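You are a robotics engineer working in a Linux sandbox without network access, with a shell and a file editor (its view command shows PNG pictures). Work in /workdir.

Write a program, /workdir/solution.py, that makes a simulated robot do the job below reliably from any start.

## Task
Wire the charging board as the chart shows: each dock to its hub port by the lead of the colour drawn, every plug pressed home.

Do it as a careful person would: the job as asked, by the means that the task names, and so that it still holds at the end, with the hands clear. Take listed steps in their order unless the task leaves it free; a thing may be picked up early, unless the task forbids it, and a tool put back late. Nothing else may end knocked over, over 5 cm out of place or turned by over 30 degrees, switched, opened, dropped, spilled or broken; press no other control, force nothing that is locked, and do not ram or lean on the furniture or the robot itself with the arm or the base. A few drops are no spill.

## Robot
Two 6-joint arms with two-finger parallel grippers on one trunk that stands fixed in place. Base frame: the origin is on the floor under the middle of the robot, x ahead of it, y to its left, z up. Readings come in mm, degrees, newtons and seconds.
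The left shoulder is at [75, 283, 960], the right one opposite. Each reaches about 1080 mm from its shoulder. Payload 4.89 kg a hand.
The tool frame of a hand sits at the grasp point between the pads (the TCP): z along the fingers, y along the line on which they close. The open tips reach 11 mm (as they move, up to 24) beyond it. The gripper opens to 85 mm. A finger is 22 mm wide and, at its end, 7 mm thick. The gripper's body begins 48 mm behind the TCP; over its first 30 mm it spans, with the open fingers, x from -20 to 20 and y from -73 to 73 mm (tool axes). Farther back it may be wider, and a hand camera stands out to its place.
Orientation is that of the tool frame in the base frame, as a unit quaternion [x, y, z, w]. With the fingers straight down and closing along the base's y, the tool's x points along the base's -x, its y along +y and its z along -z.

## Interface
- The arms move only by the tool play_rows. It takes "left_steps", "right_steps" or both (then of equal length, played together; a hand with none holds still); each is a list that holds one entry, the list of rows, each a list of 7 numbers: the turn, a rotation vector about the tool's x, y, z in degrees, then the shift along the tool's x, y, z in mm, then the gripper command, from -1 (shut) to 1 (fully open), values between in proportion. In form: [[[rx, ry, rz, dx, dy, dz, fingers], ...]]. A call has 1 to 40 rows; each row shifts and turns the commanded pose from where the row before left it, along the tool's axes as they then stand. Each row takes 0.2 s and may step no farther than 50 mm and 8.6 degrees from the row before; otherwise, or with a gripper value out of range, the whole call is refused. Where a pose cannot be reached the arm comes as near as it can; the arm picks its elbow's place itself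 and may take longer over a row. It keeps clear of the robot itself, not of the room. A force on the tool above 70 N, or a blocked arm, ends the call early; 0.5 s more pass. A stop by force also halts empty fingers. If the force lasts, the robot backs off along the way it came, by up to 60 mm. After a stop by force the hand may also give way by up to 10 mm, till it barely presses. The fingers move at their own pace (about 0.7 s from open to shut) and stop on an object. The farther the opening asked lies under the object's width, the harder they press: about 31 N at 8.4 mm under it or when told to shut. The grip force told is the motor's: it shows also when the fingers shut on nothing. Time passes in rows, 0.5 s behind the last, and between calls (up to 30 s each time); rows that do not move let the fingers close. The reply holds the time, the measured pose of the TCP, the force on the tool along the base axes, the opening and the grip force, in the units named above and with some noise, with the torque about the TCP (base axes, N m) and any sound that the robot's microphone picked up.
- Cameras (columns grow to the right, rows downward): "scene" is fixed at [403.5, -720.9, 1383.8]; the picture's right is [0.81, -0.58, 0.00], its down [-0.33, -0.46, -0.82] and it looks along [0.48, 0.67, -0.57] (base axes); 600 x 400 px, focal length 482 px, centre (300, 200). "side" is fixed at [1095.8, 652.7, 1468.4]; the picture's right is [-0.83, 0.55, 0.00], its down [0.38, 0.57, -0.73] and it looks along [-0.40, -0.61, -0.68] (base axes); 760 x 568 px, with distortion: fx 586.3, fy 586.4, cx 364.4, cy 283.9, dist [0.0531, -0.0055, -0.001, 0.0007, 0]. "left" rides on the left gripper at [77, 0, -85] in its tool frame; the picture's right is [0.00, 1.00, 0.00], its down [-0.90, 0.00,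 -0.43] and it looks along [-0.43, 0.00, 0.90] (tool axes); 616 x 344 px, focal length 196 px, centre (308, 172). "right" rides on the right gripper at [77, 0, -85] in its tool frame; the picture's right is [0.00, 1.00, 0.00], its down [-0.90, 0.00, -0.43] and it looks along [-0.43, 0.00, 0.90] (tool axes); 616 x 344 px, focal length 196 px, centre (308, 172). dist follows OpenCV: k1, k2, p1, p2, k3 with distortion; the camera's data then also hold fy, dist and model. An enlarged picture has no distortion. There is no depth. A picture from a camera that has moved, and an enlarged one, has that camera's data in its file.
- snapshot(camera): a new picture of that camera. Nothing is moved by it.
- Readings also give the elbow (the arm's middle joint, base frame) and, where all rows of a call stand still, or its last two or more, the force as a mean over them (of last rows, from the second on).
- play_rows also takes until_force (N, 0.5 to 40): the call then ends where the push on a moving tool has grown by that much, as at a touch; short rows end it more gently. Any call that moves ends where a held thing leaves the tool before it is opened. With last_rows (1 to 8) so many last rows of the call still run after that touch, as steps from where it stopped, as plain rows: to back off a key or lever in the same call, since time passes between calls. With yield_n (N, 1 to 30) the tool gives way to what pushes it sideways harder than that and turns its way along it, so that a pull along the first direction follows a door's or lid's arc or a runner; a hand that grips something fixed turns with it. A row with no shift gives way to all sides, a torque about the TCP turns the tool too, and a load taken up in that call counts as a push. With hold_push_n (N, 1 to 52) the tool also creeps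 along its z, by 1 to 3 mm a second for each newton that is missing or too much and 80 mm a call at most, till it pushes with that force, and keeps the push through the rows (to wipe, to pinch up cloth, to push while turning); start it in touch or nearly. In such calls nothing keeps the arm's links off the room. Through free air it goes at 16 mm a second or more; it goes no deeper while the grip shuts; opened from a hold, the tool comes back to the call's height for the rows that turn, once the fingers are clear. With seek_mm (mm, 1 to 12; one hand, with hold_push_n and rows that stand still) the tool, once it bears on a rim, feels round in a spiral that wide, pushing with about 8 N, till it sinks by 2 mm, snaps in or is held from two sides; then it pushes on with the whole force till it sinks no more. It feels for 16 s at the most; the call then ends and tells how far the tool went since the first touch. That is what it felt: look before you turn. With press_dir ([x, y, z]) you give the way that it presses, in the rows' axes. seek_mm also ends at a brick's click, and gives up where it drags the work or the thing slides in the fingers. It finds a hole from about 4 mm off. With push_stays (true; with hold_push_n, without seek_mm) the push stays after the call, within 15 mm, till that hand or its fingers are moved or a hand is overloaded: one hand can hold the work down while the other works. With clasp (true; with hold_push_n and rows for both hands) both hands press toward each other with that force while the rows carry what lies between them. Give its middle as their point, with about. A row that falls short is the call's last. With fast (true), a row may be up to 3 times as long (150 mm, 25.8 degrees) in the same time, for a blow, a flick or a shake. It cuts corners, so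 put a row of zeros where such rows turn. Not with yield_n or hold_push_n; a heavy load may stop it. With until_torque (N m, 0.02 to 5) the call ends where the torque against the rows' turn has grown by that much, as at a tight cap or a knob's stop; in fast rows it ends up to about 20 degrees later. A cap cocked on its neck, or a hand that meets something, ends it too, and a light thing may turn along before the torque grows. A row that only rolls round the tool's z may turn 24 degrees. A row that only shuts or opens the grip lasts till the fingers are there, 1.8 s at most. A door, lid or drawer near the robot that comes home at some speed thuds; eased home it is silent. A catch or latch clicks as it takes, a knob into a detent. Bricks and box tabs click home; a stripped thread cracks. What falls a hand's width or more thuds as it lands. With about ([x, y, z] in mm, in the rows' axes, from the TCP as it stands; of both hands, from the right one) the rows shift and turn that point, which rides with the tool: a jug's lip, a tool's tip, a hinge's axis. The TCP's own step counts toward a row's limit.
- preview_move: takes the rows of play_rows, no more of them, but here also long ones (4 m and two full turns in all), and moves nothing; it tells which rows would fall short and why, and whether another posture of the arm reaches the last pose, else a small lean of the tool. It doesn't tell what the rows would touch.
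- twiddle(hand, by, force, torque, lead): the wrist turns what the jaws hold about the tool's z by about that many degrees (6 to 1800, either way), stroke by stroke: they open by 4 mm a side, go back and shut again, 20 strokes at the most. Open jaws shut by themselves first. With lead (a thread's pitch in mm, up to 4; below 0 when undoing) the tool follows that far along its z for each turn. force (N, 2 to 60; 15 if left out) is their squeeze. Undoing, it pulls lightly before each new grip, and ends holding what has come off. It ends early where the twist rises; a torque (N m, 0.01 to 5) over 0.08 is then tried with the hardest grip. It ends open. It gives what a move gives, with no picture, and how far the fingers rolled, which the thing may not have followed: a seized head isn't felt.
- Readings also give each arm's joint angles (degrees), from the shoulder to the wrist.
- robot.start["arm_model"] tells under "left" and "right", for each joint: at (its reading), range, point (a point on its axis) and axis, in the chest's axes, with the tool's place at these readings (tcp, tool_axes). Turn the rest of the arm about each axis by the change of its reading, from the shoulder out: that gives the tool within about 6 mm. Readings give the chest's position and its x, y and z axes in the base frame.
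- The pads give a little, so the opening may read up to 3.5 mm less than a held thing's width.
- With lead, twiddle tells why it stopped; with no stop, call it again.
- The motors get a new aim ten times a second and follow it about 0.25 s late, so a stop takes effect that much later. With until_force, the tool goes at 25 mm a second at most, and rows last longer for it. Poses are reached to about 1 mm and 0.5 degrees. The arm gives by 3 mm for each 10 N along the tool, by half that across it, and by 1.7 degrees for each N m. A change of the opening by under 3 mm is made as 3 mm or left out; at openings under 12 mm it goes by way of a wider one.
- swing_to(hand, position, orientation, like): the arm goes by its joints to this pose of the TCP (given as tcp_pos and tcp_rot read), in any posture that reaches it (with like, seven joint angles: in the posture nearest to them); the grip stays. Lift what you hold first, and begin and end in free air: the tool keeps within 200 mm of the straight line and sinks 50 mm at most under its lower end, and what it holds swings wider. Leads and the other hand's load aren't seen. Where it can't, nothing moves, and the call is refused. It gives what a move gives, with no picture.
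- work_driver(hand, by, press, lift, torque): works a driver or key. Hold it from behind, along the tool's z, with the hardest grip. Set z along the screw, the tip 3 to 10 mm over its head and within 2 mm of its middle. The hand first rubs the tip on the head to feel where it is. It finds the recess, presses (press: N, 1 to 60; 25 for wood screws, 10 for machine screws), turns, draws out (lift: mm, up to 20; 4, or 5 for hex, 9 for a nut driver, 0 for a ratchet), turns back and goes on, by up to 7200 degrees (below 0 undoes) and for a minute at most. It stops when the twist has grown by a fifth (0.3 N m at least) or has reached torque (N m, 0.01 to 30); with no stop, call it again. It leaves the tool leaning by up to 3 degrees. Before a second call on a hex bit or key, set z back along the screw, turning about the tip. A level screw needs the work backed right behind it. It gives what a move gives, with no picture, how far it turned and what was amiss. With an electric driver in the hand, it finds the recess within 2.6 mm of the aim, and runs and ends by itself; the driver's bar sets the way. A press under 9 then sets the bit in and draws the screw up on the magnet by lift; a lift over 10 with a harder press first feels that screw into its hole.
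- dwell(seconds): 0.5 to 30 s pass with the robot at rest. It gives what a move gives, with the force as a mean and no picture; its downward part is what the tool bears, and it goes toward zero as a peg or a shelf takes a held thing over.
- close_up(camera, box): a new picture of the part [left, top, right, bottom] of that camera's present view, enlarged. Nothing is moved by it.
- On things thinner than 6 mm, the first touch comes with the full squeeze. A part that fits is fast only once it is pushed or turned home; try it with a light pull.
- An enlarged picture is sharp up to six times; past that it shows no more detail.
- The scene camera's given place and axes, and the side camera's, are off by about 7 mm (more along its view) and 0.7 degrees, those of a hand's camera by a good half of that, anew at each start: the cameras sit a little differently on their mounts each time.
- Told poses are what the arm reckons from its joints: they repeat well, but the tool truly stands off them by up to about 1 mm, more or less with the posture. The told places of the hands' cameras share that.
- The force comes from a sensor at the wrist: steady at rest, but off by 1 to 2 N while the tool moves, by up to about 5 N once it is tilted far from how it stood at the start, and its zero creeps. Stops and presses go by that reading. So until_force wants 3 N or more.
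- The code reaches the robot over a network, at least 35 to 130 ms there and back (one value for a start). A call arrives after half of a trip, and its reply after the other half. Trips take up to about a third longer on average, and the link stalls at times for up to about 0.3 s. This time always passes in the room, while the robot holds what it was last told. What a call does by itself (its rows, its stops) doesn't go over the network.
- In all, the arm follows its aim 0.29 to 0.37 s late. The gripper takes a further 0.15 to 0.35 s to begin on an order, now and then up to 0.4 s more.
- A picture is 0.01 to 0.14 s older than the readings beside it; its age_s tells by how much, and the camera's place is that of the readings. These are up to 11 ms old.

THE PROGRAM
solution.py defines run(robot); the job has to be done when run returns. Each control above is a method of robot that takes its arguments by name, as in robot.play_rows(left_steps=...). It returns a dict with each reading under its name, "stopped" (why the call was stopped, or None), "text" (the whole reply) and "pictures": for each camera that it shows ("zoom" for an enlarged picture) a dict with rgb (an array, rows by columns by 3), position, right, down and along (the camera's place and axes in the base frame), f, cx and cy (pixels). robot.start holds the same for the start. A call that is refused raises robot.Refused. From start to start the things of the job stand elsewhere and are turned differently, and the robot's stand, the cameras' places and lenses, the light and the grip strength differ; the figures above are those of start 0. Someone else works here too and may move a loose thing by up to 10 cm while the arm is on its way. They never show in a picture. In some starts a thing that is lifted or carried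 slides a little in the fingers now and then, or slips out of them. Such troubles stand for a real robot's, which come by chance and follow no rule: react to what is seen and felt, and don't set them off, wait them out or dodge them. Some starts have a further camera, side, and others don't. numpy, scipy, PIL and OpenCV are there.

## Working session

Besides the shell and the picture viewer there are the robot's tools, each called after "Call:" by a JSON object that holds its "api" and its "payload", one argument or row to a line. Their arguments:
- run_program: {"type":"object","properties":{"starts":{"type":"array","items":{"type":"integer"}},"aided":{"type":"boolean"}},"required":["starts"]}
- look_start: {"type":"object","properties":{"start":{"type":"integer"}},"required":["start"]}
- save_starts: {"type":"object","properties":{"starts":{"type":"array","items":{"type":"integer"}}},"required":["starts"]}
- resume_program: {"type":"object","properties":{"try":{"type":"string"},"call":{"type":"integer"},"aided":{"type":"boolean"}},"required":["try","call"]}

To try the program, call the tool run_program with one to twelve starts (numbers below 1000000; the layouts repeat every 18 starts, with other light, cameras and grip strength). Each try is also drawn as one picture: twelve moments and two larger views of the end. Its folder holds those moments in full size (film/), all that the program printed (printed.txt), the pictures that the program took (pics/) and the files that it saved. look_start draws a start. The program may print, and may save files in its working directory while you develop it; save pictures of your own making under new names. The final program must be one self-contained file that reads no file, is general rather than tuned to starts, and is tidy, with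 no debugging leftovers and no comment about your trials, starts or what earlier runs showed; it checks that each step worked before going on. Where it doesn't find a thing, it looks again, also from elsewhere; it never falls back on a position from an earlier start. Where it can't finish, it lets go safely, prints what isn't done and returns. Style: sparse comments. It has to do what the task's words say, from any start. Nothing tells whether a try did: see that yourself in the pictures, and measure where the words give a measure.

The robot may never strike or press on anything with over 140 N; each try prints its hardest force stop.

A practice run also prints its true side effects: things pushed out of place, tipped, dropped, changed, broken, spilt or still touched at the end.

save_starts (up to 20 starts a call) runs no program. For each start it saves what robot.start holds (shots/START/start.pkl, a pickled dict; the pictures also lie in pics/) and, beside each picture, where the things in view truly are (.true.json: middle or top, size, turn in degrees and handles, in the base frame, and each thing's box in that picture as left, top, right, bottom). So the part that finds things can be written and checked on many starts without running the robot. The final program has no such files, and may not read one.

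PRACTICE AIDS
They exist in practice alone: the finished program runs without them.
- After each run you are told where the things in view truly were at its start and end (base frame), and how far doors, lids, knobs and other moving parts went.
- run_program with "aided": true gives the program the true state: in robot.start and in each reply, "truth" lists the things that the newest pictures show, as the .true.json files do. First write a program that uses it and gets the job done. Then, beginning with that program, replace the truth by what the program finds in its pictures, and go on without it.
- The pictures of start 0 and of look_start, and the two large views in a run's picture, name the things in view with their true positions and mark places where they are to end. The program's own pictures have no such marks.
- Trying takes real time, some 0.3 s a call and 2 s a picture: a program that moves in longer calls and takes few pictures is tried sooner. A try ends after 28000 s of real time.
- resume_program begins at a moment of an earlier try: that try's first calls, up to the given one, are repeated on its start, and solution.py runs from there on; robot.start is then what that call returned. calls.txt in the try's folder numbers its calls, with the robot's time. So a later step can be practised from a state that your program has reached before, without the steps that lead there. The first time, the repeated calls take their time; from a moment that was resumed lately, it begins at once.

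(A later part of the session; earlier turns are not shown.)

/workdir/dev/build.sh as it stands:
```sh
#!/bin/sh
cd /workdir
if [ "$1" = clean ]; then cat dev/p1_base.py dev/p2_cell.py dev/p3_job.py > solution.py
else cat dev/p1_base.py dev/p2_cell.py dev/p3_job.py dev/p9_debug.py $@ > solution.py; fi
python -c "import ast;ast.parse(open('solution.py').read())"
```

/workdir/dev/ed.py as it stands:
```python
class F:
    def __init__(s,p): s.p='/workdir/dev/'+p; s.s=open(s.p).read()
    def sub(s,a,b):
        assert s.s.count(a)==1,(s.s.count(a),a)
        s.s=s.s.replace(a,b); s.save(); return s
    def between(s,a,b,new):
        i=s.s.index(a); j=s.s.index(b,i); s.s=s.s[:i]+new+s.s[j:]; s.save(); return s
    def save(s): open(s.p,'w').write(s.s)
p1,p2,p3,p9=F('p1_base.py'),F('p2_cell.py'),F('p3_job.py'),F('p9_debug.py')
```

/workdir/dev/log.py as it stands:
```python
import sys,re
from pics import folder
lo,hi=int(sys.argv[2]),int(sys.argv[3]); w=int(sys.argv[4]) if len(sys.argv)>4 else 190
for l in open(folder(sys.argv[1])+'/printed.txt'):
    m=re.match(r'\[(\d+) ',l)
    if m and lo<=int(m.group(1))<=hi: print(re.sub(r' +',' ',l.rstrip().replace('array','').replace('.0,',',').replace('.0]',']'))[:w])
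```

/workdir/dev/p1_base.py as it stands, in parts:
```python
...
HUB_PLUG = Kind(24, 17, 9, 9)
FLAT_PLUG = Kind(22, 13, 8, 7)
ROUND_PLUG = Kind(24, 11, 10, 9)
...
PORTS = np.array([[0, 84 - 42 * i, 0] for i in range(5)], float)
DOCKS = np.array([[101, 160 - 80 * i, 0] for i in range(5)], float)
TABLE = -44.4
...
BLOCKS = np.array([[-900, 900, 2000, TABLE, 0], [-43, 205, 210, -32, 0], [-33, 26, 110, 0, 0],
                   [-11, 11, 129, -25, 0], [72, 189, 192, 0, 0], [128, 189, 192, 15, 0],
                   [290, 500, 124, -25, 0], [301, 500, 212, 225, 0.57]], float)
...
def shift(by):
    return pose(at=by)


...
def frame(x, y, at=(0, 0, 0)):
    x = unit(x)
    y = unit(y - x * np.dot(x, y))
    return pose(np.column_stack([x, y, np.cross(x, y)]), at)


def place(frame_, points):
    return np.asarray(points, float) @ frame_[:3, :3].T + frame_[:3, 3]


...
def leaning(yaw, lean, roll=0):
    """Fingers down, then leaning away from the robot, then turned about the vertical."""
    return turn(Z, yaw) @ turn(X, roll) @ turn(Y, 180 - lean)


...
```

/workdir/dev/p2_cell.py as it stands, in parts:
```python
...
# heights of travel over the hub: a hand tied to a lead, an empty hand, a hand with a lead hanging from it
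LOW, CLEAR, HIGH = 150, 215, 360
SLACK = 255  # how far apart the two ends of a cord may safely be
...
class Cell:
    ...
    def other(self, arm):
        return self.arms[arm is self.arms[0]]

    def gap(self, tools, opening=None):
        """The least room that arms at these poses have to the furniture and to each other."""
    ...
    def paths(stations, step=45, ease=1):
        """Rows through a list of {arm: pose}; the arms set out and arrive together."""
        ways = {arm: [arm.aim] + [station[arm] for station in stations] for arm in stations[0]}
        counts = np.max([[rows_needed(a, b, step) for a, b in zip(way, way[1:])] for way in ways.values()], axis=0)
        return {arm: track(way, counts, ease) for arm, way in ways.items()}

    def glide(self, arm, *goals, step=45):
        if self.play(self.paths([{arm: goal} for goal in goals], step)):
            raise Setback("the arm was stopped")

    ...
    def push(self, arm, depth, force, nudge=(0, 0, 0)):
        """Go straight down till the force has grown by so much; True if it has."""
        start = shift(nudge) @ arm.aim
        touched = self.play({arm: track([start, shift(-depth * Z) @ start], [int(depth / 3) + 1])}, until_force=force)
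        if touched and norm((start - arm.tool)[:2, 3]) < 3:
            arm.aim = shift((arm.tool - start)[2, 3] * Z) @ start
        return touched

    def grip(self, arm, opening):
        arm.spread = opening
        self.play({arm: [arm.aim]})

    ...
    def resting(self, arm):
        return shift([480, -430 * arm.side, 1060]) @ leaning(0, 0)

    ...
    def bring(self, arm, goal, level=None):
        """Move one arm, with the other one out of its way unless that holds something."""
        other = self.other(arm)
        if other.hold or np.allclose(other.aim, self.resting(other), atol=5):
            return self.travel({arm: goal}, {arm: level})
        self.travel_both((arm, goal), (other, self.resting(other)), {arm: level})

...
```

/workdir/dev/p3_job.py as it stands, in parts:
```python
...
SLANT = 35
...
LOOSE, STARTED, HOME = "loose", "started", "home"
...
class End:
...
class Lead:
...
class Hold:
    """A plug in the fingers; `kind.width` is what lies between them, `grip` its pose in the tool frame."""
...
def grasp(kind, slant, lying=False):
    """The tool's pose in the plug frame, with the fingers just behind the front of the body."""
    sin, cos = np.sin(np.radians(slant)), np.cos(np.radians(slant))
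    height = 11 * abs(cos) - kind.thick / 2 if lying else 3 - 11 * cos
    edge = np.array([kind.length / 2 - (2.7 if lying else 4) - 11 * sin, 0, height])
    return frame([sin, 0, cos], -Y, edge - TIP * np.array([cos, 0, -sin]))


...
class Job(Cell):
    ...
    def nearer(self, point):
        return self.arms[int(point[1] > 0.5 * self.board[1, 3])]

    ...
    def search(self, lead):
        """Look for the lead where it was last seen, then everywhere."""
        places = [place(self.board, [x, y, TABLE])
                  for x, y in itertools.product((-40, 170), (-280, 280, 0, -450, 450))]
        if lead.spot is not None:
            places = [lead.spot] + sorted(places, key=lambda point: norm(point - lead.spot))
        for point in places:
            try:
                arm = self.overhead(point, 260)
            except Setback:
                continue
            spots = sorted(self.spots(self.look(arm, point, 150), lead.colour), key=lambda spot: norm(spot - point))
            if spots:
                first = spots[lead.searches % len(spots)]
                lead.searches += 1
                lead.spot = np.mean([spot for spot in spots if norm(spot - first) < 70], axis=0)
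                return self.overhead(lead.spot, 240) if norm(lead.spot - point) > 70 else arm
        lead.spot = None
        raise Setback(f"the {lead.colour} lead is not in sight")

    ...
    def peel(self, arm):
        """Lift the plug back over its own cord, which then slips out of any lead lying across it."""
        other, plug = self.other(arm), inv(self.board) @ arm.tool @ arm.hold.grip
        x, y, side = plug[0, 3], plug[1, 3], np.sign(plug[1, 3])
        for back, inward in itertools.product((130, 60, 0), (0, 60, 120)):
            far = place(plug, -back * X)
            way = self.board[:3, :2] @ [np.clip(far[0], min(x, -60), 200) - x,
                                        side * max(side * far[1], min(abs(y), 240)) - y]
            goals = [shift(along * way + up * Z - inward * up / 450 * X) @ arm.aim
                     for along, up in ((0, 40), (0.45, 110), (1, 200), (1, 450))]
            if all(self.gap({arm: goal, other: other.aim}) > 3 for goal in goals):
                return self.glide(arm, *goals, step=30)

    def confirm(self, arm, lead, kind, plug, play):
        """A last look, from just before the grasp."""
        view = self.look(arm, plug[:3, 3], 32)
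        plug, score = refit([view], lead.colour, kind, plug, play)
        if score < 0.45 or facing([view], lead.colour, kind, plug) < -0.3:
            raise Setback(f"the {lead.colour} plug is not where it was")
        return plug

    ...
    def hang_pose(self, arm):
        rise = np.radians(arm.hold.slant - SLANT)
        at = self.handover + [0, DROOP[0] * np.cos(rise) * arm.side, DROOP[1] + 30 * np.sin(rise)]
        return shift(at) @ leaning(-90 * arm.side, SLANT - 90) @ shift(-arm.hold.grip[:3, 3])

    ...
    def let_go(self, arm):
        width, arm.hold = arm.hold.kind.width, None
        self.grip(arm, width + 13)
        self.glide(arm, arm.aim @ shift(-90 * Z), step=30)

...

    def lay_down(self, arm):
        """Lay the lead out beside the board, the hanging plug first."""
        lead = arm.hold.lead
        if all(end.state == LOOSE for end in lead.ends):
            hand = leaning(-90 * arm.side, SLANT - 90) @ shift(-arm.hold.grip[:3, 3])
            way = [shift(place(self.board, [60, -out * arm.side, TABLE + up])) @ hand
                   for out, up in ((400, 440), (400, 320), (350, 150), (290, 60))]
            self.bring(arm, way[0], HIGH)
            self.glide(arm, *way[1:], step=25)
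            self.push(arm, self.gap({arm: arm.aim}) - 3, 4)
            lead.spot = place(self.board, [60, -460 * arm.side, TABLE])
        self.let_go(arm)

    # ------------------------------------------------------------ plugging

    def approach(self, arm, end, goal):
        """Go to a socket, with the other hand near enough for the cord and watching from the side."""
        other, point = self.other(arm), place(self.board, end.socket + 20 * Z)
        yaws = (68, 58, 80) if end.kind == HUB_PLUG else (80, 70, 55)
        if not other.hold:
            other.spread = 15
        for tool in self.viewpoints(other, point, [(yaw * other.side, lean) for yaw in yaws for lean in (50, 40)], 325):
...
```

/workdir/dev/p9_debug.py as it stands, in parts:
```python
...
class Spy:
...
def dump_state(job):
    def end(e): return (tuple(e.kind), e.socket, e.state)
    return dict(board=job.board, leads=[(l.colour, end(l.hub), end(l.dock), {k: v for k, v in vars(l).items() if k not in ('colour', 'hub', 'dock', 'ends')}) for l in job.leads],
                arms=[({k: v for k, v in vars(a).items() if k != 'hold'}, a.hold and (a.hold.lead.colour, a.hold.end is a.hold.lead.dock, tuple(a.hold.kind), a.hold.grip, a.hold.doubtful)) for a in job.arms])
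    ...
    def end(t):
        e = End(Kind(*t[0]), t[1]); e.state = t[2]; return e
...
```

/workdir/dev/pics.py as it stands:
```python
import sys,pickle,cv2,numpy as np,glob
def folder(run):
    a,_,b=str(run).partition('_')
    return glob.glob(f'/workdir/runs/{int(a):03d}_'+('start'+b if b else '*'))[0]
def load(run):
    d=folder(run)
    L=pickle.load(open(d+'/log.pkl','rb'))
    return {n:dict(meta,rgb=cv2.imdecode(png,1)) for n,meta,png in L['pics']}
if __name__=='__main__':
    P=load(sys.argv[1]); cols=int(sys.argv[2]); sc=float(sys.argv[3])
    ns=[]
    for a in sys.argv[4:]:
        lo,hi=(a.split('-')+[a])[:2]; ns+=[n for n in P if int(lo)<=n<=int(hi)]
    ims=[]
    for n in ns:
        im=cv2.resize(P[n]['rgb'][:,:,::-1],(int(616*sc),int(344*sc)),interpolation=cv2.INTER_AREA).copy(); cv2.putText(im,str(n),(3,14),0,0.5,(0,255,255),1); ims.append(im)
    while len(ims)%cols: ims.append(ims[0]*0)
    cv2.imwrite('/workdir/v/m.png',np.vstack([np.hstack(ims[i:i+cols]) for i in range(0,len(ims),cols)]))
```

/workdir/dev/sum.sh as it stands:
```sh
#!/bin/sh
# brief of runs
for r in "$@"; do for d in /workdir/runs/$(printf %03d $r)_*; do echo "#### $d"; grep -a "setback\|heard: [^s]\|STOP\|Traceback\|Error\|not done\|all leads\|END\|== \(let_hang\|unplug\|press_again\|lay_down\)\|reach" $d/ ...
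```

View /workdir/runs/022_start11/film.png

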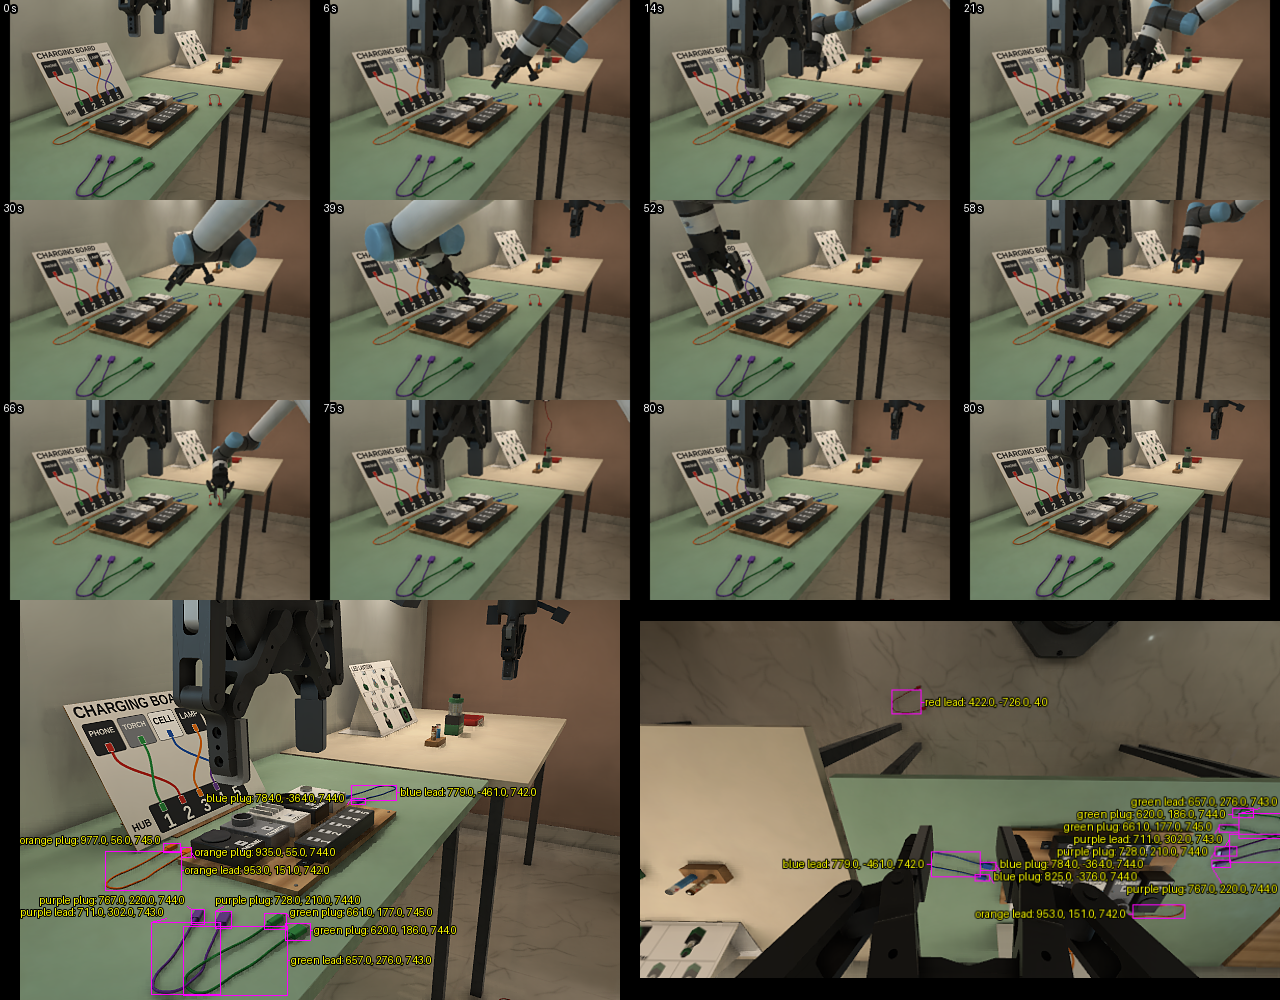

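```bash
cd /workdir && python - <<'E'
exec(open('dev/ed.py').read())
p2.sub("LOW, CLEAR, HIGH = 150, 215, 360","LOW, CLEAR, HIGH = 150, 215, 410")
p3.between('''        other, plug = self.other(arm), inv(self.board)''','''    def confirm''','''        other, plug = self.other(arm), inv(self.board) @ arm.tool @ arm.hold.grip
        x, y, side = plug[0, 3], plug[1, 3], np.sign(plug[1, 3])
        for back, farthest in itertools.product((130, 60, 0), (200, 100, 0)):
            far = place(plug, -back * X)
            way = self.board[:3, :2] @ [np.clip(far[0], -60, farthest) - x,
                                        side * max(side * far[1], min(abs(y), 240)) - y]
            goals = [shift(along * way + up * Z) @ arm.aim for along, up in ((0, 40), (0.45, 110), (1, 200))]
            if all(self.gap({arm: goal, other: other.aim}) > 3 for goal in goals):
                return self.glide(arm, *goals, step=30)

''')
p3.between('    def lay_down','    # ------------------------------------------------------------ plugging','''    def lay_down(self, arm):
        """Lay the lead out beside the board, the hanging plug first."""
        lead = arm.hold.lead
        if all(end.state == LOOSE for end in lead.ends):
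            for yaw, x in itertools.product((90, 65, 40), (60, 0, -60)):
                hand = leaning(-yaw * arm.side, SLANT - 90) @ shift(-arm.hold.grip[:3, 3])
                way = [shift(place(self.board, [x, -out * arm.side, TABLE + up])) @ hand
                       for out, up in ((380, 380), (380, 320), (340, 150), (290, 60))]
                if all(self.gap({arm: tool}) > 10 for tool in way):
                    break
            self.bring(arm, way[0], HIGH)
            self.glide(arm, *way[1:], step=25)
            self.push(arm, self.gap({arm: arm.aim}) - 3, 4)
            lead.spot = place(self.board, [x, -430 * arm.side, TABLE])
        self.let_go(arm)

''')
p3.sub('''            except Setback:
                arm.hold = None
                self.grip(arm, 40)
''','''            except Setback:
                lower_first = arm.hold and not self.other(arm).hold
                arm.hold = None
                if lower_first:
                    self.push(arm, max((arm.aim - self.board)[2, 3] - TABLE - 30, 1), 4)
                self.grip(arm, 40)
''')
p9.sub("if k not in ('colour', 'hub', 'dock', 'ends')}","if k not in ('colour', 'hub', 'dock', 'ends', 'picks')}")
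E
dev/build.sh && cat > dev/t30.py <<'E'
exec(open('/workdir/dev/h.py').read())
import glob
class R: pass
B=pickle.load(open('/workdir/dev/boards.pkl','rb'))
print(type(B), list(B)[:3] if isinstance(B,dict) else B[:2])
E
python dev/t30.py; sed -n 1,30p dev/t12.py
```

```text
<class 'list'> [array([[  1.  ,   0.01,   0.  , 755.63],
       [ -0.01,   1.  ,   0.  ,  -9.04],
       [  0.  ,   0.  ,   1.  , 784.4 ],
       [  0.  ,   0.  ,   0.  ,   1.  ]]), array([[  1.  ,   0.  ,   0.  , 660.44],
       [ -0.  ,   1.  ,   0.  ,  91.87],
       [  0.  ,   0.  ,   1.  , 784.4 ],
       [  0.  ,   0.  ,   0.  ,   1.  ]])]
exec(open('dev/h.py').read())
class R: pass
B=[]
for i in range(18):
    r=R(); r.start=pickle.load(open(f'shots/{i}/start.pkl','rb'))
    J=Job(r); J.blocks=BLOCKS
    for h in('right','left'):
        v=View(r.start['pictures'][h]); b=find_hub(v,np.array([700,0,780.]))
        if b is not None: break
    b=adjust([(v,sight_sockets(v,b,14))],b)[0]; b[:3,3]=v.eye+(b[:3,3]-v.eye)*(784.4-v.eye[2])/(b[2,3]-v.eye[2]); J.board=b; B.append(b)
    out=[]
    for arm in J.arms:
        arm.board=b
        for kind,s in [(HUB_PLUG,p) for p in PORTS]+[(FLAT_PLUG,p) for p in DOCKS]:
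            for up in (0,130):
                if J.gap({arm:shift(up*Z)@seat(arm,End(kind,s))@grasp(kind,35)},20)<-5: out.append((arm.name,s[:2].tolist(),up))
    print(i,b[:3,3],out)
pickle.dump(B,open('dev/boards.pkl','wb'))
J.board=shift([700,0,784.4]); arm,o=J.arms; arm.board=J.board; arm.spread=0; o.spread=25
e=End(FLAT_PLUG,DOCKS[2]); goal=shift(23*Z)@seat(arm,e)@grasp(FLAT_PLUG,35)
for d in (230,250,270,290):
    print(d,[(y,l,int(J.gap({arm:goal,o:t}))) for y in (60,70,80) for l in (55,45) for t in J.viewpoints(o,place(J.board,e.socket+20*Z),[(y*o.side,l)],d)])
```

```bash
cd /workdir && cat > dev/t30.py <<'E'
exec(open('/workdir/dev/h.py').read())
import json,glob
class R: pass
B=pickle.load(open('/workdir/dev/boards.pkl','rb'))
class Dry(Job):
    def play(s,paths,**o):
        for a,p in paths.items():
            s.minx=min(getattr(s,'minx',1e9),min(place(inv(s.board),t[:3,3])[0] for t in p) if a.hold else 1e9)
            a.aim=a.tool=p[-1]
        return False
for i in range(18):
    r=R(); r.start=pickle.load(open(f'shots/{i}/start.pkl','rb'))
    J=Dry(r); J.blocks=BLOCKS; J.board=B[i]
    T={}
    for g in glob.glob(f'shots/{i}/pics/*.true.json'):
        t=json.load(open(g))
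        for x in (t if isinstance(t,list) else t.get('things',t)):
            if 'plug' in x['name']: T[(x['name'],x['size'][0])]=x
    out=[]
    for (name,w),x in sorted(T.items()):
        kind={17:HUB_PLUG,13:FLAT_PLUG,11:ROUND_PLUG}[w]
        c=np.array(x['centre']); arm=J.nearer(c); o=J.other(arm)
        for a in J.arms: a.aim=a.tool=J.resting(a); a.hold=None; a.board=J.board
        yaw=np.radians(x['yaw']+90); d=np.array([np.cos(yaw),np.sin(yaw),0])
        if d[1]*(c[1]-J.board[1,3])>0: d=-d
        plug=frame(d,np.cross(Z,d),c)
        lead=Lead('red',End(HUB_PLUG,PORTS[1]),End(FLAT_PLUG,DOCKS[0]))
        res=None
        for slant in (35,50,62,90):
            off=grasp(kind,slant,True)
            if J.gap({arm:shift(3*Z)@plug@off},kind.width+12)>0.7: break
        else: out.append((name,w,'nograsp')); continue
        arm.aim=arm.tool=plug@off; arm.spread=0; arm.hold=Hold(lead,lead.hub,kind,inv(off)); J.minx=1e9
        z0=arm.aim[2,3]
        try:
            J.peel(arm)
            if arm.aim[2,3]<z0+100: out.append((name,w,slant,'nopeel'))
            J.bring(arm,J.hang_pose(arm),HIGH)
            m=J.minx
            J.lay_down(arm)
            if J.minx<-125: out.append((name,w,'minx',int(m),int(J.minx)))
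        except Setback as e: out.append((name,w,slant,str(e)))
    print(i,J.board[:2,3],out)
E
python dev/t30.py
```

```text
0 [755.63  -9.04] [('green plug', 11.0, 'nograsp')]
1 [660.44  91.87] [('green plug', 11.0, 'nograsp')]
2 [713.7   45.98] []
3 [712.67  36.18] []
4 [667.37  -8.91] []
5 [663.92 -67.85] []
6 [721.48 -62.19] [('green plug', 17.0, 'minx', -133, -133)]
7 [658.88 -61.3 ] []
8 [662.44  36.54] [('green plug', 11.0, 'nograsp')]
9 [564.45 -99.95] [('green plug', 11.0, 'nograsp'), ('orange plug', 17.0, 'nograsp')]
10 [611.2   -7.77] []
11 [ 713.1  -105.15] [('orange plug', 17.0, 'nograsp')]
12 [ 613.63 -106.97] []
13 [662.57  40.84] []
14 [609.61  90.26] [('green plug', 17.0, 'minx', -134, -134)]
15 [662.01  -9.55] [('orange plug', 17.0, 'nograsp'), ('red plug', 13.0, 'nograsp')]
16 [664.    -3.52] []
17 [568.77 -26.9 ] []
```

Call:
{"api": "run_program", "payload": {
  "starts": [8,11,13]
}}

```text
start 8: the program ran to its end; ended at 611 s after 285 calls; force stops 0; side effects: none; picture: runs/023_start8/film.png
truly, at the start (base frame, mm): red lead middle [679.0, -324.0, 742.0]; red plug middle [659.0, -227.0, 744.0], turned 0.0 degrees; red plug middle [701.0, -231.0, 744.0], turned -1.0 degrees; green lead middle [612.0, 347.0, 742.0]; green plug middle [566.0, 260.0, 744.0], turned 164.0 degrees; green plug middle [606.0, 248.0, 745.0], turned 164.0 degrees; blue lead middle [757.0, -371.0, 742.0]; blue plug middle [762.0, -273.0, 744.0], turned -13.0 degrees; blue plug middle [797.0, -285.0, 744.0], turned -15.0 degrees; orange lead middle [816.0, 405.0, 743.0]; orange plug middle [843.0, 307.0, 744.0], turned -158.0 degrees; orange plug middle [860.0, 326.0, 745.0], turned -165.0 degrees; purple lead middle [769.0,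 409.0, 743.0]; purple plug middle [719.0, 332.0, 744.0], turned 169.0 degrees; purple plug middle [763.0, 306.0, 744.0], turned 166.0 degrees
truly, at the end (base frame, mm): red lead middle [749.0, 107.0, 828.0]; red plug middle [664.0, 82.0, 796.0], turned 90.0 degrees; red plug middle [765.0, 200.0, 796.0], turned -89.0 degrees; green lead middle [721.0, 133.0, 887.0]; green plug middle [664.0, 124.0, 796.0], turned 90.0 degrees; green plug middle [765.0, 120.0, 796.0], turned -90.0 degrees; blue lead middle [746.0, -42.0, 832.0]; blue plug middle [664.0, -44.0, 796.0], turned 90.0 degrees; blue plug middle [765.0, 40.0, 796.0], turned -90.0 degrees; orange lead middle [747.0, 35.0, 860.0]; orange plug middle [664.0, 40.0, 796.0], turned 90.0 degrees; orange plug middle [765.0, -40.0, 796.0], turned -90.0 degrees; purple lead middle [747.0, -29.0, 850.0]; purple plug middle [664.0, -2.0, 796.0], turned 90.0 degrees; purple plug middle [765.0, -120.0, 796.0], turned -90.0 degrees
-40.1 817.5] err [0. 0. 0.] F [0.6, 1.5, -0.7] tip [ 0.69 -0.1  -4.48]
[263 580s]    ~ heard: snap
[263 580s]   push 22 True nudge 0 tool [757.6 -39.9 812.8] err [-0.4  0.2  0. ] F [0.1, 0.7, 1.7] tip [ 0.6   0.03 -9.11]
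[265 582s] == plug_in left orange
[268 588s]   socket [0. 0. 0.] off [ 0.66 -0.25  0.  ] score 0.93
[269 588s]   socket [0. 0. 0.] off [-0.18 -0.54  0.  ] score 0.56
[269 588s]   fit 2 orange 17 moved [ 1.71 -0.6   0.53  0.    1.21  0.11] score 0.79 cov 0.98 [663.76  43.13 816.89] tilt 1.4 []
[269 588s]    left open 16.8 25.6 grip [-3.29  0.44 24.02] slant 33.8 front 7.9 fit True
[272 592s]   push 11 True nudge [ 0.04 -0.26  0.  ] tool [647.3  39.4 819.2] err [0.6  1.92 0.  ] F [0.4, -0.3, -0.4] tip [ 0.09 -0.33 -3.86]
[273 594s]    ~ heard: snap
[273 594s]   push 22 True nudge 0 tool [647.5  39.7 813.9] err [0.8  2.22 0.  ] F [0.2, -0.4, 3.3] tip [ 0.45 -0.01 -9.09]
[275 597s] == inspect
[277 601s]   fit 1 red 13 moved [ 0.38 -0.37 -0.1  -0.31 -0.54  0.34] score 0.88 cov 1.00
[277 601s]   proud red [101. 160.   0.] -0.37
[277 601s]   fit 1 green 11 moved [ 0.44 -0.07 -0.07  0.71 -0.34  0.21] score 0.75 cov 1.00
[277 601s]   proud green [101.  80.   0.] -0.44
[279 603s]   fit 1 red 17 moved [ 0.04 -0.09 -0.09 -0.3  -0.45  0.22] score 0.92 cov 1.00
[279 603s]   proud red [ 0. 42.  0.] -0.04
[279 603s]   fit 1 green 17 moved [-0.01  0.44 -0.12 -0.33 -0.53 -0.46] score 0.89 cov 1.00
[279 603s]   proud green [ 0. 84.  0.] 0.01
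[279 603s]   fit 1 orange 17 moved [0.16 0.22 0.1  0.25 0.47 0.09] score 0.78 cov 0.99
[279 603s]   proud orange [0. 0. 0.] -0.16
[279 603s]   fit 1 purple 17 moved [-0.21  0.28 -0.19  0.06 -0.91 -0.54] score 0.86 cov 1.00
[279 603s]   proud purple [  0. -42.   0.] 0.21
[281 606s]   fit 1 blue 17 moved [-0.19  0.12 -0.19 -0.09 -0.89  0.01] score 0.90 cov 1.00
[281 606s]   proud blue [  0. -84.   0.] 0.19
[283 608s]   fit 1 orange 11 moved [-0.3  -0.04 -0.13 -0.14 -0.64  0.21] score 0.82 cov 1.00
[283 608s]   proud orange [101. -80.   0.] 0.3
[283 608s]   fit 1 blue 13 moved [ 0.12  0.1  -0.06 -0.03 -0.32 -0.02] score 0.75 cov 1.00
[283 608s]   proud blue [101.   0.   0.] -0.12
[283 608s]   fit 1 purple 13 moved [ 0.37 -0.3  -0.1   0.04 -0.48  0.24] score 0.75 cov 1.00
[283 608s]   proud purple [ 101. -160.    0.] -0.37
[283 608s] inspected [('red', 'home', 'home'), ('orange', 'home', 'home'), ('green', 'home', 'home'), ('blue', 'home', 'home'), ('purple', 'home', 'home')]
all leads are home
[285 611s] END pics 96 cpu 33

start 11: the program ran to its end; ended at 940 s after 488 calls; force stops 0; side effects: none; picture: runs/023_start11/film.png
truly, at the start (base frame, mm): red lead middle [647.0, -482.0, 742.0]; red plug middle [596.0, -399.0, 744.0], turned 19.0 degrees; red plug middle [636.0, -385.0, 744.0], turned 19.0 degrees; green lead middle [657.0, 276.0, 743.0]; green plug middle [620.0, 186.0, 744.0], turned 170.0 degrees; green plug middle [661.0, 177.0, 745.0], turned 172.0 degrees; blue lead middle [779.0, -461.0, 742.0]; blue plug middle [784.0, -364.0, 744.0], turned -16.0 degrees; blue plug middle [825.0, -376.0, 744.0], turned -16.0 degrees; orange lead middle [953.0, 151.0, 742.0]; orange plug middle [935.0, 55.0, 744.0], turned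 -178.0 degrees; orange plug middle [977.0, 56.0, 745.0], turned -178.0 degrees; purple lead middle [711.0, 302.0, 743.0]; purple plug middle [728.0, 210.0, 744.0], turned -157.0 degrees; purple plug middle [767.0, 220.0, 744.0], turned -156.0 degrees
truly, at the end (base frame, mm): red lead middle [799.0, -43.0, 837.0]; red plug middle [714.0, -68.0, 796.0], turned 90.0 degrees; red plug middle [815.0, 50.0, 796.0], turned -90.0 degrees; green lead middle [782.0, 6.0, 821.0]; green plug middle [714.0, -26.0, 796.0], turned -89.0 degrees; green plug middle [815.0, -30.0, 796.0], turned 90.0 degrees; blue lead middle [756.0, -138.0, 820.0]; blue plug middle [714.0, -194.0, 796.0], turned 90.0 degrees; blue plug middle [815.0, -110.0, 796.0], turned -90.0 degrees; orange lead middle [784.0, -125.0, 853.0]; orange plug middle [714.0, -110.0, 796.0], turned -89.0 degrees; orange plug middle [815.0, -190.0, 796.0], turned 91.0 degrees; purple lead middle [797.0, -180.0, 851.0]; purple plug middle [714.0, -152.0, 796.0], turned 91.0 degrees; purple plug middle [815.0, -270.0, 796.0], turned -90.0 degrees
76  0.  ] F [0.2, -0.6, 0.2] tip [-0.37  0.2  -4.07]
[466 908s]    ~ heard: snap
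[466 908s]   push 22 True nudge 0 tool [802.9 -29.8 815.1] err [-0.81 -2.66  0.  ] F [0.5, -0.1, 0.4] tip [-0.13  0.14 -8.8 ]
[468 911s] == plug_in left green
[471 917s]   socket [ 0. 84.  0.] off [0.7  0.24 0.  ] score 0.94
[472 917s]   socket [ 0. 84.  0.] off [-0.84 -0.68  0.  ] score 0.59
[472 917s]   fit 2 green 17 moved [ 0.46  0.09  0.55  0.01 -0.55 -0.04] score 0.52 cov 0.98 [713.78 -28.84 818.69] tilt 0.7 []
[472 917s]    left open 16.8 43.4 grip [ 5.   -0.99 18.75] slant 35.6 front 7.8 fit True
[475 921s]   push 11 True nudge [ 0.11  0.66 -0.  ] tool [706.3 -25.3 822. ] err [ 0.81 -1.19  0.  ] F [-2.0, -1.0, 0.6] tip [-0.5   0.45 -0.22]
[476 923s]    ~ heard: snap
[476 923s]   push 22 True nudge 0 tool [706.2 -25.5 812.9] err [ 0.71 -1.39  0.  ] F [0.6, -1.2, 1.9] tip [-0.35  0.23 -9.27]
[478 926s] == inspect
[480 930s]   fit 1 red 13 moved [-0.3  -0.07 -0.08 -0.21 -0.43 -0.21] score 0.87 cov 1.00
[480 930s]   proud red [101. 160.   0.] 0.3
[480 930s]   fit 1 green 11 moved [-0.22 -0.32 -0.1   0.79 -0.47  0.95] score 0.87 cov 1.00
[480 930s]   proud green [101.  80.   0.] 0.22
[482 933s]   fit 1 red 17 moved [ 0.23 -0.83 -0.07 -0.08 -0.38  0.83] score 0.86 cov 1.00
[482 933s]   proud red [ 0. 42.  0.] -0.23
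[482 933s]   fit 1 green 17 moved [ 0.38 -0.53  0.01 -0.59  0.02  0.54] score 0.90 cov 1.00
[482 933s]   proud green [ 0. 84.  0.] -0.38
[482 933s]   fit 1 orange 17 moved [ 0.25 -0.73  0.01 -0.17  0.06  0.45] score 0.88 cov 1.00
[482 933s]   proud orange [0. 0. 0.] -0.25
[482 933s]   fit 1 purple 17 moved [ 0.19 -0.2  -0.2   0.09 -0.95 -0.27] score 0.84 cov 1.00
[482 933s]   proud purple [  0. -42.   0.] -0.19
[484 935s]   fit 1 blue 17 moved [-0.11 -0.81 -0.08  0.62 -0.39  0.89] score 0.90 cov 1.00
[484 935s]   proud blue [  0. -84.   0.] 0.12
[486 937s]   fit 1 orange 11 moved [ 0.05 -0.2  -0.09 -0.11 -0.45  0.8 ] score 0.64 cov 1.00
[486 937s]   proud orange [101. -80.   0.] -0.05
[486 937s]   fit 1 blue 13 moved [ 1.16  0.12 -0.05  0.23 -0.27  0.27] score 0.48 cov 1.00
[486 937s]   proud blue [101.   0.   0.] -1.16
[486 937s]   fit 1 purple 13 moved [ 0.7  -0.27 -0.03 -0.03 -0.12  0.17] score 0.74 cov 1.00
[486 937s]   proud purple [ 101. -160.    0.] -0.7
[486 937s] inspected [('red', 'home', 'home'), ('orange', 'home', 'home'), ('green', 'home', 'home'), ('blue', 'home', 'home'), ('purple', 'home', 'home')]
all leads are home
[488 940s] END pics 175 cpu 65

start 13: the program ran to its end; ended at 579 s after 257 calls; force stops 0; side effects: none; picture: runs/023_start13/film.png
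truly, at the start (base frame, mm): red lead middle [602.0, -284.0, 742.0]; red plug middle [555.0, -198.0, 744.0], turned 16.0 degrees; red plug middle [595.0, -187.0, 744.0], turned 16.0 degrees; green lead middle [599.0, 447.0, 742.0]; green plug middle [605.0, 349.0, 744.0], turned -164.0 degrees; green plug middle [646.0, 360.0, 746.0], turned -164.0 degrees; blue lead middle [694.0, -294.0, 742.0]; blue plug middle [687.0, -197.0, 744.0], turned -9.0 degrees; blue plug middle [729.0, -204.0, 744.0], turned -9.0 degrees; orange lead middle [832.0, 437.0, 742.0]; orange plug middle [781.0, 353.0, 744.0], turned 161.0 degrees; orange plug middle [821.0, 340.0, 745.0], turned 161.0 degrees; purple lead middle [656.0, 339.0, 743.0]; purple plug middle [605.0, 267.0, 744.0], turned -147.0 degrees; purple plug middle [640.0, 290.0, 744.0], turned -147.0 degrees
truly, at the end (base frame, mm): red lead middle [748.0, 108.0, 829.0]; red plug middle [664.0, 82.0, 796.0], turned 89.0 degrees; red plug middle [765.0, 200.0, 796.0], turned -90.0 degrees; green lead middle [724.0, 147.0, 883.0]; green plug middle [664.0, 124.0, 796.0], turned 90.0 degrees; green plug middle [765.0, 120.0, 796.0], turned -91.0 degrees; blue lead middle [746.0, -42.0, 844.0]; blue plug middle [664.0, -44.0, 796.0], turned 89.0 degrees; blue plug middle [765.0, 40.0, 796.0], turned -90.0 degrees; orange lead middle [743.0, 37.0, 854.0]; orange plug middle [664.0, 40.0, 796.0], turned 90.0 degrees; orange plug middle [765.0, -40.0, 796.0], turned -91.0 degrees; purple lead middle [750.0, -43.0, 818.0]; purple plug middle [664.0, -2.0, 796.0], turned 91.0 degrees; purple plug middle [765.0, -120.0, 796.0], turned -90.0 degrees
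  ] F [-3.6, -1.5, 0.8] tip [-0.38 -0.37  0.4 ]
[235 546s]    ~ heard: snap
[235 546s]   push 22 True nudge 0 tool [755.  120.5 813.9] err [-0.66 -1.91  0.  ] F [-0.9, -0.2, 2.4] tip [-0.27 -0.07 -8.93]
[237 548s] == plug_in left green
[240 554s]   socket [ 0. 84.  0.] off [ 0.3  -0.19  0.  ] score 0.95
[241 554s]   socket [ 0. 84.  0.] off [-0.54 -0.32  0.  ] score 0.71
[241 554s]   fit 2 green 17 moved [-0.12  0.77 -0.35  0.   -1.18 -0.03] score 0.80 cov 1.00 [663.57 122.39 819.41] tilt 1.1 []
[241 554s]    left open 17.2 33.3 grip [-6.05 -0.71 24.34] slant 36.6 front 9.9 fit True
[244 559s]   push 11 True nudge [ 0.16 -0.02 -0.  ] tool [645.5 123.8 815.9] err [-1.37  0.18  0.  ] F [0.5, -2.0, 1.7] tip [ 0.41 -0.03 -4.86]
[245 561s]    ~ heard: snap
[245 561s]   push 22 True nudge 0 tool [645.3 123.9 811.3] err [-1.57  0.28  0.  ] F [1.0, -2.5, 2.3] tip [ 0.28  0.08 -9.42]
[247 564s] == inspect
[249 568s]   fit 1 red 13 moved [ 0.41  0.16 -0.06 -0.07 -0.34 -0.42] score 0.83 cov 1.00
[249 568s]   proud red [101. 160.   0.] -0.41
[249 568s]   fit 1 green 11 moved [ 0.45  0.17 -0.02  0.46 -0.11  0.84] score 0.58 cov 1.00
[249 568s]   proud green [101.  80.   0.] -0.45
[251 570s]   fit 1 red 17 moved [ 0.25  0.01 -0.01  0.31 -0.07  0.37] score 0.92 cov 1.00
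[251 570s]   proud red [ 0. 42.  0.] -0.25
[251 570s]   fit 1 green 17 moved [ 0.31  0.33 -0.14 -0.17 -0.66 -0.07] score 0.82 cov 1.00
[251 570s]   proud green [ 0. 84.  0.] -0.31
[251 570s]   fit 1 orange 17 moved [ 0.27  0.44 -0.02  0.16 -0.09 -0.28] score 0.91 cov 1.00
[251 570s]   proud orange [0. 0. 0.] -0.27
[251 570s]   fit 1 purple 17 moved [ 0.22  0.45 -0.1  -0.   -0.51 -0.03] score 0.86 cov 1.00
[251 570s]   proud purple [  0. -42.   0.] -0.22
[253 573s]   fit 1 blue 17 moved [ 0.53 -0.07 -0.1  -0.05 -0.49  0.08] score 0.85 cov 1.00
[253 573s]   proud blue [  0. -84.   0.] -0.53
[255 575s]   fit 1 orange 11 moved [-0.2   0.06 -0.04  0.2  -0.21  0.01] score 0.88 cov 1.00
[255 575s]   proud orange [101. -80.   0.] 0.2
[255 575s]   fit 1 blue 13 moved [ 0.52  0.16 -0.07 -0.05 -0.35  0.04] score 0.75 cov 1.00
[255 575s]   proud blue [101.   0.   0.] -0.52
[255 575s]   fit 1 purple 13 moved [ 0.59 -0.37 -0.05  0.07 -0.23  0.41] score 0.76 cov 1.00
[255 575s]   proud purple [ 101. -160.    0.] -0.59
[255 575s] inspected [('red', 'home', 'home'), ('orange', 'home', 'home'), ('green', 'home', 'home'), ('blue', 'home', 'home'), ('purple', 'home', 'home')]
all leads are home
[257 578s] END pics 87 cpu 33
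```

```bash
cd /workdir && dev/sum.sh 23; grep -a "==\|pick \|setback\|heard: [^s]" runs/023_start11/printed.txt | cut -c1-150
```

```text
#### /workdir/runs/023_start11
[104 233s] !! setback the blue plug needs a new grip
[104 233s] == unplug  blue
[110 242s]    ~ heard: pop
[111 242s] == let_hang right blue
[256 560s] !! setback the fingers have met something
[271 579s] !! setback the fingers have met something
[286 599s] !! setback the fingers have met something
[297 613s] !! setback the fingers have met something
[312 633s] !! setback the fingers have met something
[323 648s] !! setback the green plug is not where it was
[338 668s] !! setback the fingers have met something
[349 682s] !! setback the fingers have met something
[360 696s] !! setback the fingers have met something
[376 717s] !! setback the fingers have closed to 0.0 mm, not on the green plug
[391 737s] !! setback the fingers have met something
[407 758s] !! setback the fingers have closed to 0.0 mm, not on the green plug
[438 817s] == let_hang left green
all leads are home
[488 940s] END pics 175 cpu 65
pushes: 11:11 22:11 28:1 34:0
#### /workdir/runs/023_start13
[81 186s] !! setback the loose purple plug is not in sight
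[86 202s] !! setback the loose purple plug is not in sight
all leads are home
[257 578s] END pics 87 cpu 33
pushes: 11:10 22:10 28:0 34:0
#### /workdir/runs/023_start8
[207 438s] !! setback the loose orange plug is not in sight
[212 454s] !! setback the loose orange plug is not in sight
[217 467s] !! setback the loose orange plug is not in sight
[217 467s] == lay_down left orange
[240 516s] !! setback the loose orange plug is not in sight
all leads are home
[285 611s] END pics 96 cpu 33
pushes: 11:10 22:10 28:0 34:0
[24 57s] == pick_up  red
[29 62s]   pick hub cost 0.0 slant 35 open 28.9 width 17 roll -0.00 tool [-70.46 -55.85   0.  ]
[36 74s] == take_hanging right red
[46 96s] == plug_in left red
[56 128s] == plug_in right red
[66 143s] == pick_up  blue
[71 152s]   pick hub cost 0.0 slant 35 open 28.9 width 17 roll -0.00 tool [-105.86  -54.95    0.  ]
[78 166s] == take_hanging right blue
[88 188s] == plug_in left blue
[99 226s] == plug_in right blue
[104 233s] !! setback the blue plug needs a new grip
[104 233s] == unplug  blue
[110 242s]    ~ heard: pop
[111 242s] == let_hang right blue
[114 266s] == take_hanging left blue
[129 302s] == plug_in left blue
[139 332s] == plug_in right blue
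[149 347s] == inspect
[157 357s] == pick_up  orange
[162 366s]   pick dock cost 3.0 slant 35 open 22.9 width 11 roll -0.00 tool [ 92.58 -54.41   0.  ]
[169 381s] == take_hanging left orange
[179 402s] == plug_in left orange
[189 434s] == plug_in right orange
[199 449s] == pick_up  purple
[204 458s]   pick hub cost 0.0 slant 35 open 28.9 width 17 roll 0.00 tool [113.15 -55.27   0.  ]
[211 471s] == take_hanging left purple
[221 492s] == plug_in right purple
[231 522s] == plug_in left purple
[241 536s] == pick_up  green
[250 550s]   pick hub cost 26.3 slant 42 open 22.9 width 17 roll 0.00 tool [ 70.57 -42.07   0.  ]
[256 560s] !! setback the fingers have met something
[256 560s] == pick_up  green
[265 569s]   pick hub cost 29.9 slant 35 open 22.9 width 17 roll -0.00 tool [ 69.88 -59.65   0.  ]
[271 579s] !! setback the fingers have met something
[271 579s] == pick_up  green
[280 589s]   pick hub cost 54.0 slant 35 open 22.9 width 17 roll 0.00 tool [ 69.64 -44.84   0.  ]
[286 599s] !! setback the fingers have met something
[286 599s] == pick_up  green
[291 604s]   pick hub cost 61.4 slant 50 open 22.9 width 17 roll 0.00 tool [ 69.87 -63.04  -0.  ]
[297 613s] !! setback the fingers have met something
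[297 613s] == pick_up  green
[306 622s]   pick dock cost 29.0 slant 42 open 16.9 width 11 roll 0.00 tool [102.94 -17.47   0.  ]
[312 633s] !! setback the fingers have met something
[312 633s] == pick_up  green
[321 642s]   pick hub cost 81.3 slant 110 open 22.9 width 17 roll 0.00 tool [69.41 38.59  0.  ]
[323 648s] !! setback the green plug is not where it was
[323 648s] == pick_up  green
[332 658s]   pick hub cost 96.1 slant 35 open 22.9 width 17 roll -0.00 tool [ 69.97 -44.94   0.  ]
[338 668s] !! setback the fingers have met something
[338 668s] == pick_up  green
[343 673s]   pick hub cost 107.0 slant 50 open 30.9 width 17 roll -0.00 tool [ 62.46 -62.57  -3.09]
[349 682s] !! setback the fingers have met something
[349 682s] == pick_up  green
[354 687s]   pick hub cost 122.5 slant 50 open 22.9 width 17 roll 0.00 tool [ 69.69 -63.68   0.  ]
[360 696s] !! setback the fingers have met something
[360 696s] == pick_up  green
[369 706s]   pick hub cost 130.3 slant 42 open 22.9 width 17 roll -0.00 tool [ 69.17 -26.12   0.  ]
[376 717s] !! setback the fingers have closed to 0.0 mm, not on the green plug
[376 717s] == pick_up  green
[385 727s]   pick dock cost 47.3 slant 35 open 16.9 width 11 roll -0.00 tool [101.54 -31.08   0.  ]
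[391 737s] !! setback the fingers have met something
[391 737s] == pick_up  green
[400 746s]   pick hub cost 143.8 slant 62 open 22.9 width 17 roll 0.00 tool [69.54 -8.2   0.  ]
[407 758s] !! setback the fingers have closed to 0.0 mm, not on the green plug
[407 758s] == pick_up  green
[416 768s]   pick hub cost 158.0 slant 76 open 22.9 width 17 roll -0.00 tool [68.98  8.27  0.  ]
[423 780s] == take_hanging left green
[438 817s] == let_hang left green
[443 848s] == take_hanging right green
[458 883s] == plug_in right green
[468 911s] == plug_in left green
[478 926s] == inspect
```

View /workdir/runs/023_start11/film.png

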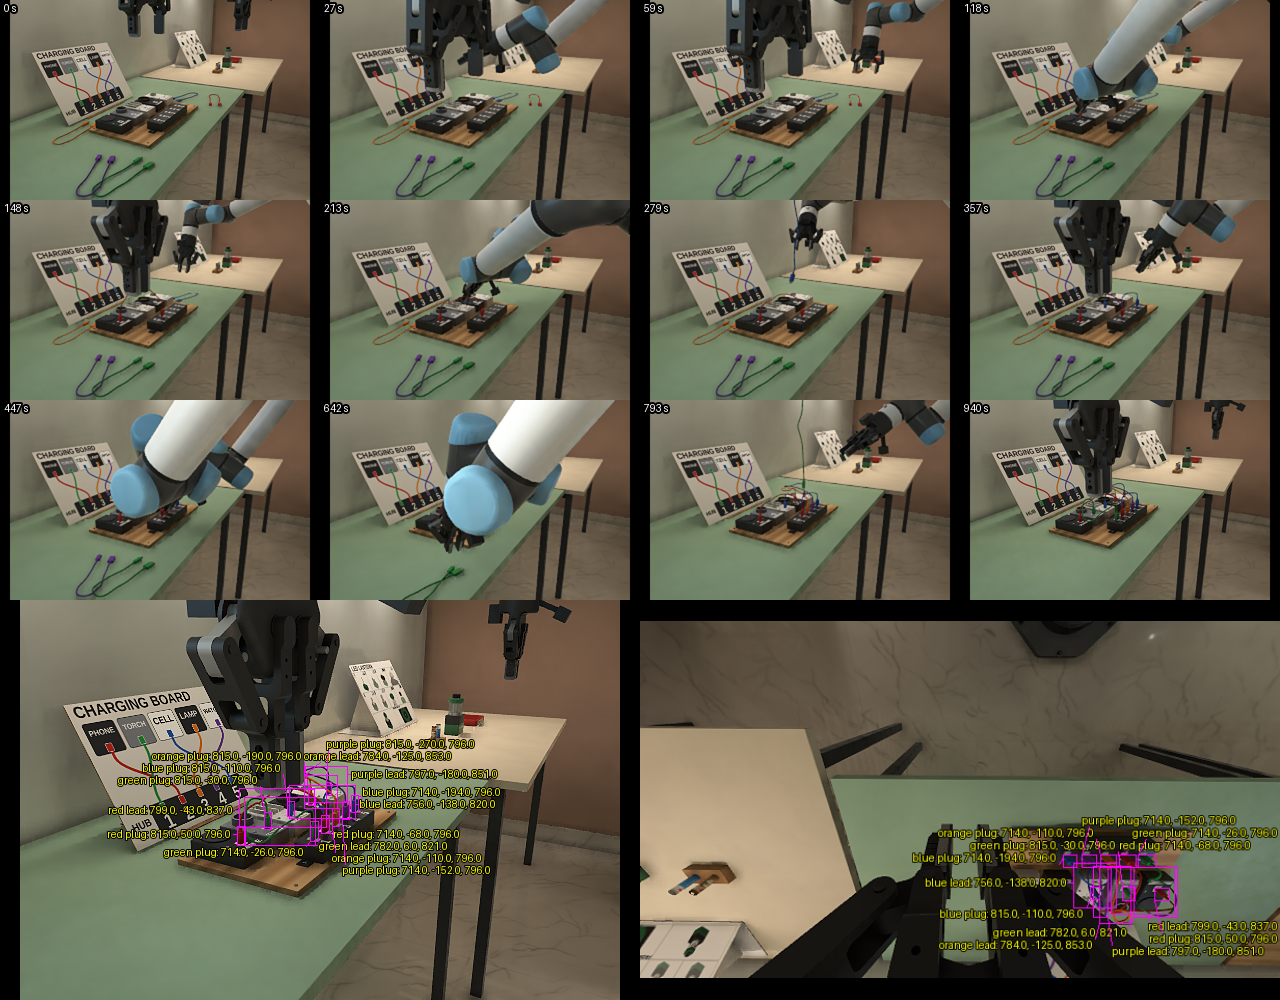

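```bash
cd /workdir && python dev/log.py 23_11 241 300 260; python dev/pics.py 23_11 3 0.7 243-266
```

```text
[241 536s] == pick_up green
[246 544s] find_plugs [] []
[248 547s] find_plugs [(11, ([653.56, 228.29, 714.19]), -157, ([-0.58, 0.13]), 0.58, 0.26)] []
[250 550s] find_plugs [(17, ([629.41, 226.02, 745.93]), -20, ([-0.1 , 0.04]), 0.56, 0.9)] []
[250 550s] pick hub cost 26.3 slant 42 open 22.9 width 17 roll 0.00 tool [ 70.57 -42.07 0. ]
[252 555s] fit 1 green 17 moved [-0.04 0.23 -0.01 -0.02 -0.04 -0.18] score 0.85 cov 1.00
[254 558s] push 4 True nudge [1.23 0.16 0. ] tool [634.6 239.3 774.5] err [-0.9 0.17 0. ] F [3, -0.1, 0.8]
[255 559s] push 5 True nudge 0 tool [634.7 239.4 774.5] err [-0.8 0.27 0. ] F [3.1, -0.2, 0.8]
[256 560s] !! setback the fingers have met something
[256 560s] == pick_up green
[261 564s] find_plugs [] []
[263 566s] find_plugs [] []
[265 569s] find_plugs [(17, ([629.29, 225.84, 745.2 ]), -20, ([ 0.08, -0.03]), 0.79, 1.0)] []
[265 569s] pick hub cost 29.9 slant 35 open 22.9 width 17 roll -0.00 tool [ 69.88 -59.65 0. ]
[267 574s] fit 1 green 17 moved [-0.04 0.3 -0. -0.03 0. -0.03] score 0.87 cov 1.00
[269 577s] push 4 True nudge [ 0.94 -0. -0. ] tool [636.2 242.8 771.2] err [-0.55 0.04 0. ] F [3.8, -0.4, 0.9]
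[270 578s] push 5 True nudge 0 tool [636.2 242.8 771.2] err [-0.55 0.04 0. ] F [3.7, -0.7, 1.3]
[271 579s] !! setback the fingers have met something
[271 579s] == pick_up green
[276 584s] find_plugs [] []
[278 586s] find_plugs [] []
[280 589s] find_plugs [(17, ([629.22, 226.28, 747.1 ]), 160, ([-0.18, 0.02]), 0.6, 0.51)] []
[280 589s] pick hub cost 54.0 slant 35 open 22.9 width 17 roll 0.00 tool [ 69.64 -44.84 0. ]
[282 595s] fit 1 green 17 moved [ 0.09 0.53 -0. -0.04 -0.01 0.48] score 0.82 cov 1.00
[284 597s] push 4 True nudge [ 0.92 -0.12 -0. ] tool [634.2 238.4 774.2] err [-0.9 0.11 0. ] F [2.9, -0.5, 1.5]
[285 598s] push 5 True nudge 0 tool [634.3 238.4 774.2] err [-0.8 0.11 0. ] F [2.8, -0.2, 0.9]
[286 599s] !! setback the fingers have met something
[286 599s] == pick_up green
[291 604s] find_plugs [(17, ([629.53, 226.48, 747.74]), 160, ([ 0.39, -0.01]), 0.57, 0.5)] []
[291 604s] pick hub cost 61.4 slant 50 open 22.9 width 17 roll 0.00 tool [ 69.87 -63.04 -0. ]
[293 608s] fit 1 green 17 moved [-0.24 0.33 -0.01 0. 0.04 0.37] score 0.79 cov 1.00
[295 611s] push 4 True nudge [0.57 0.14 0. ] tool [637. 247.2 769.9] err [-0.77 0.18 0. ] F [4.4, -1, 1.4]
[296 612s] push 5 True nudge 0 tool [637. 247.3 769.9] err [-0.77 0.28 0. ] F [4.2, -1.2, 1.6]
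[297 613s] !! setback the fingers have met something
[297 613s] == pick_up green
```

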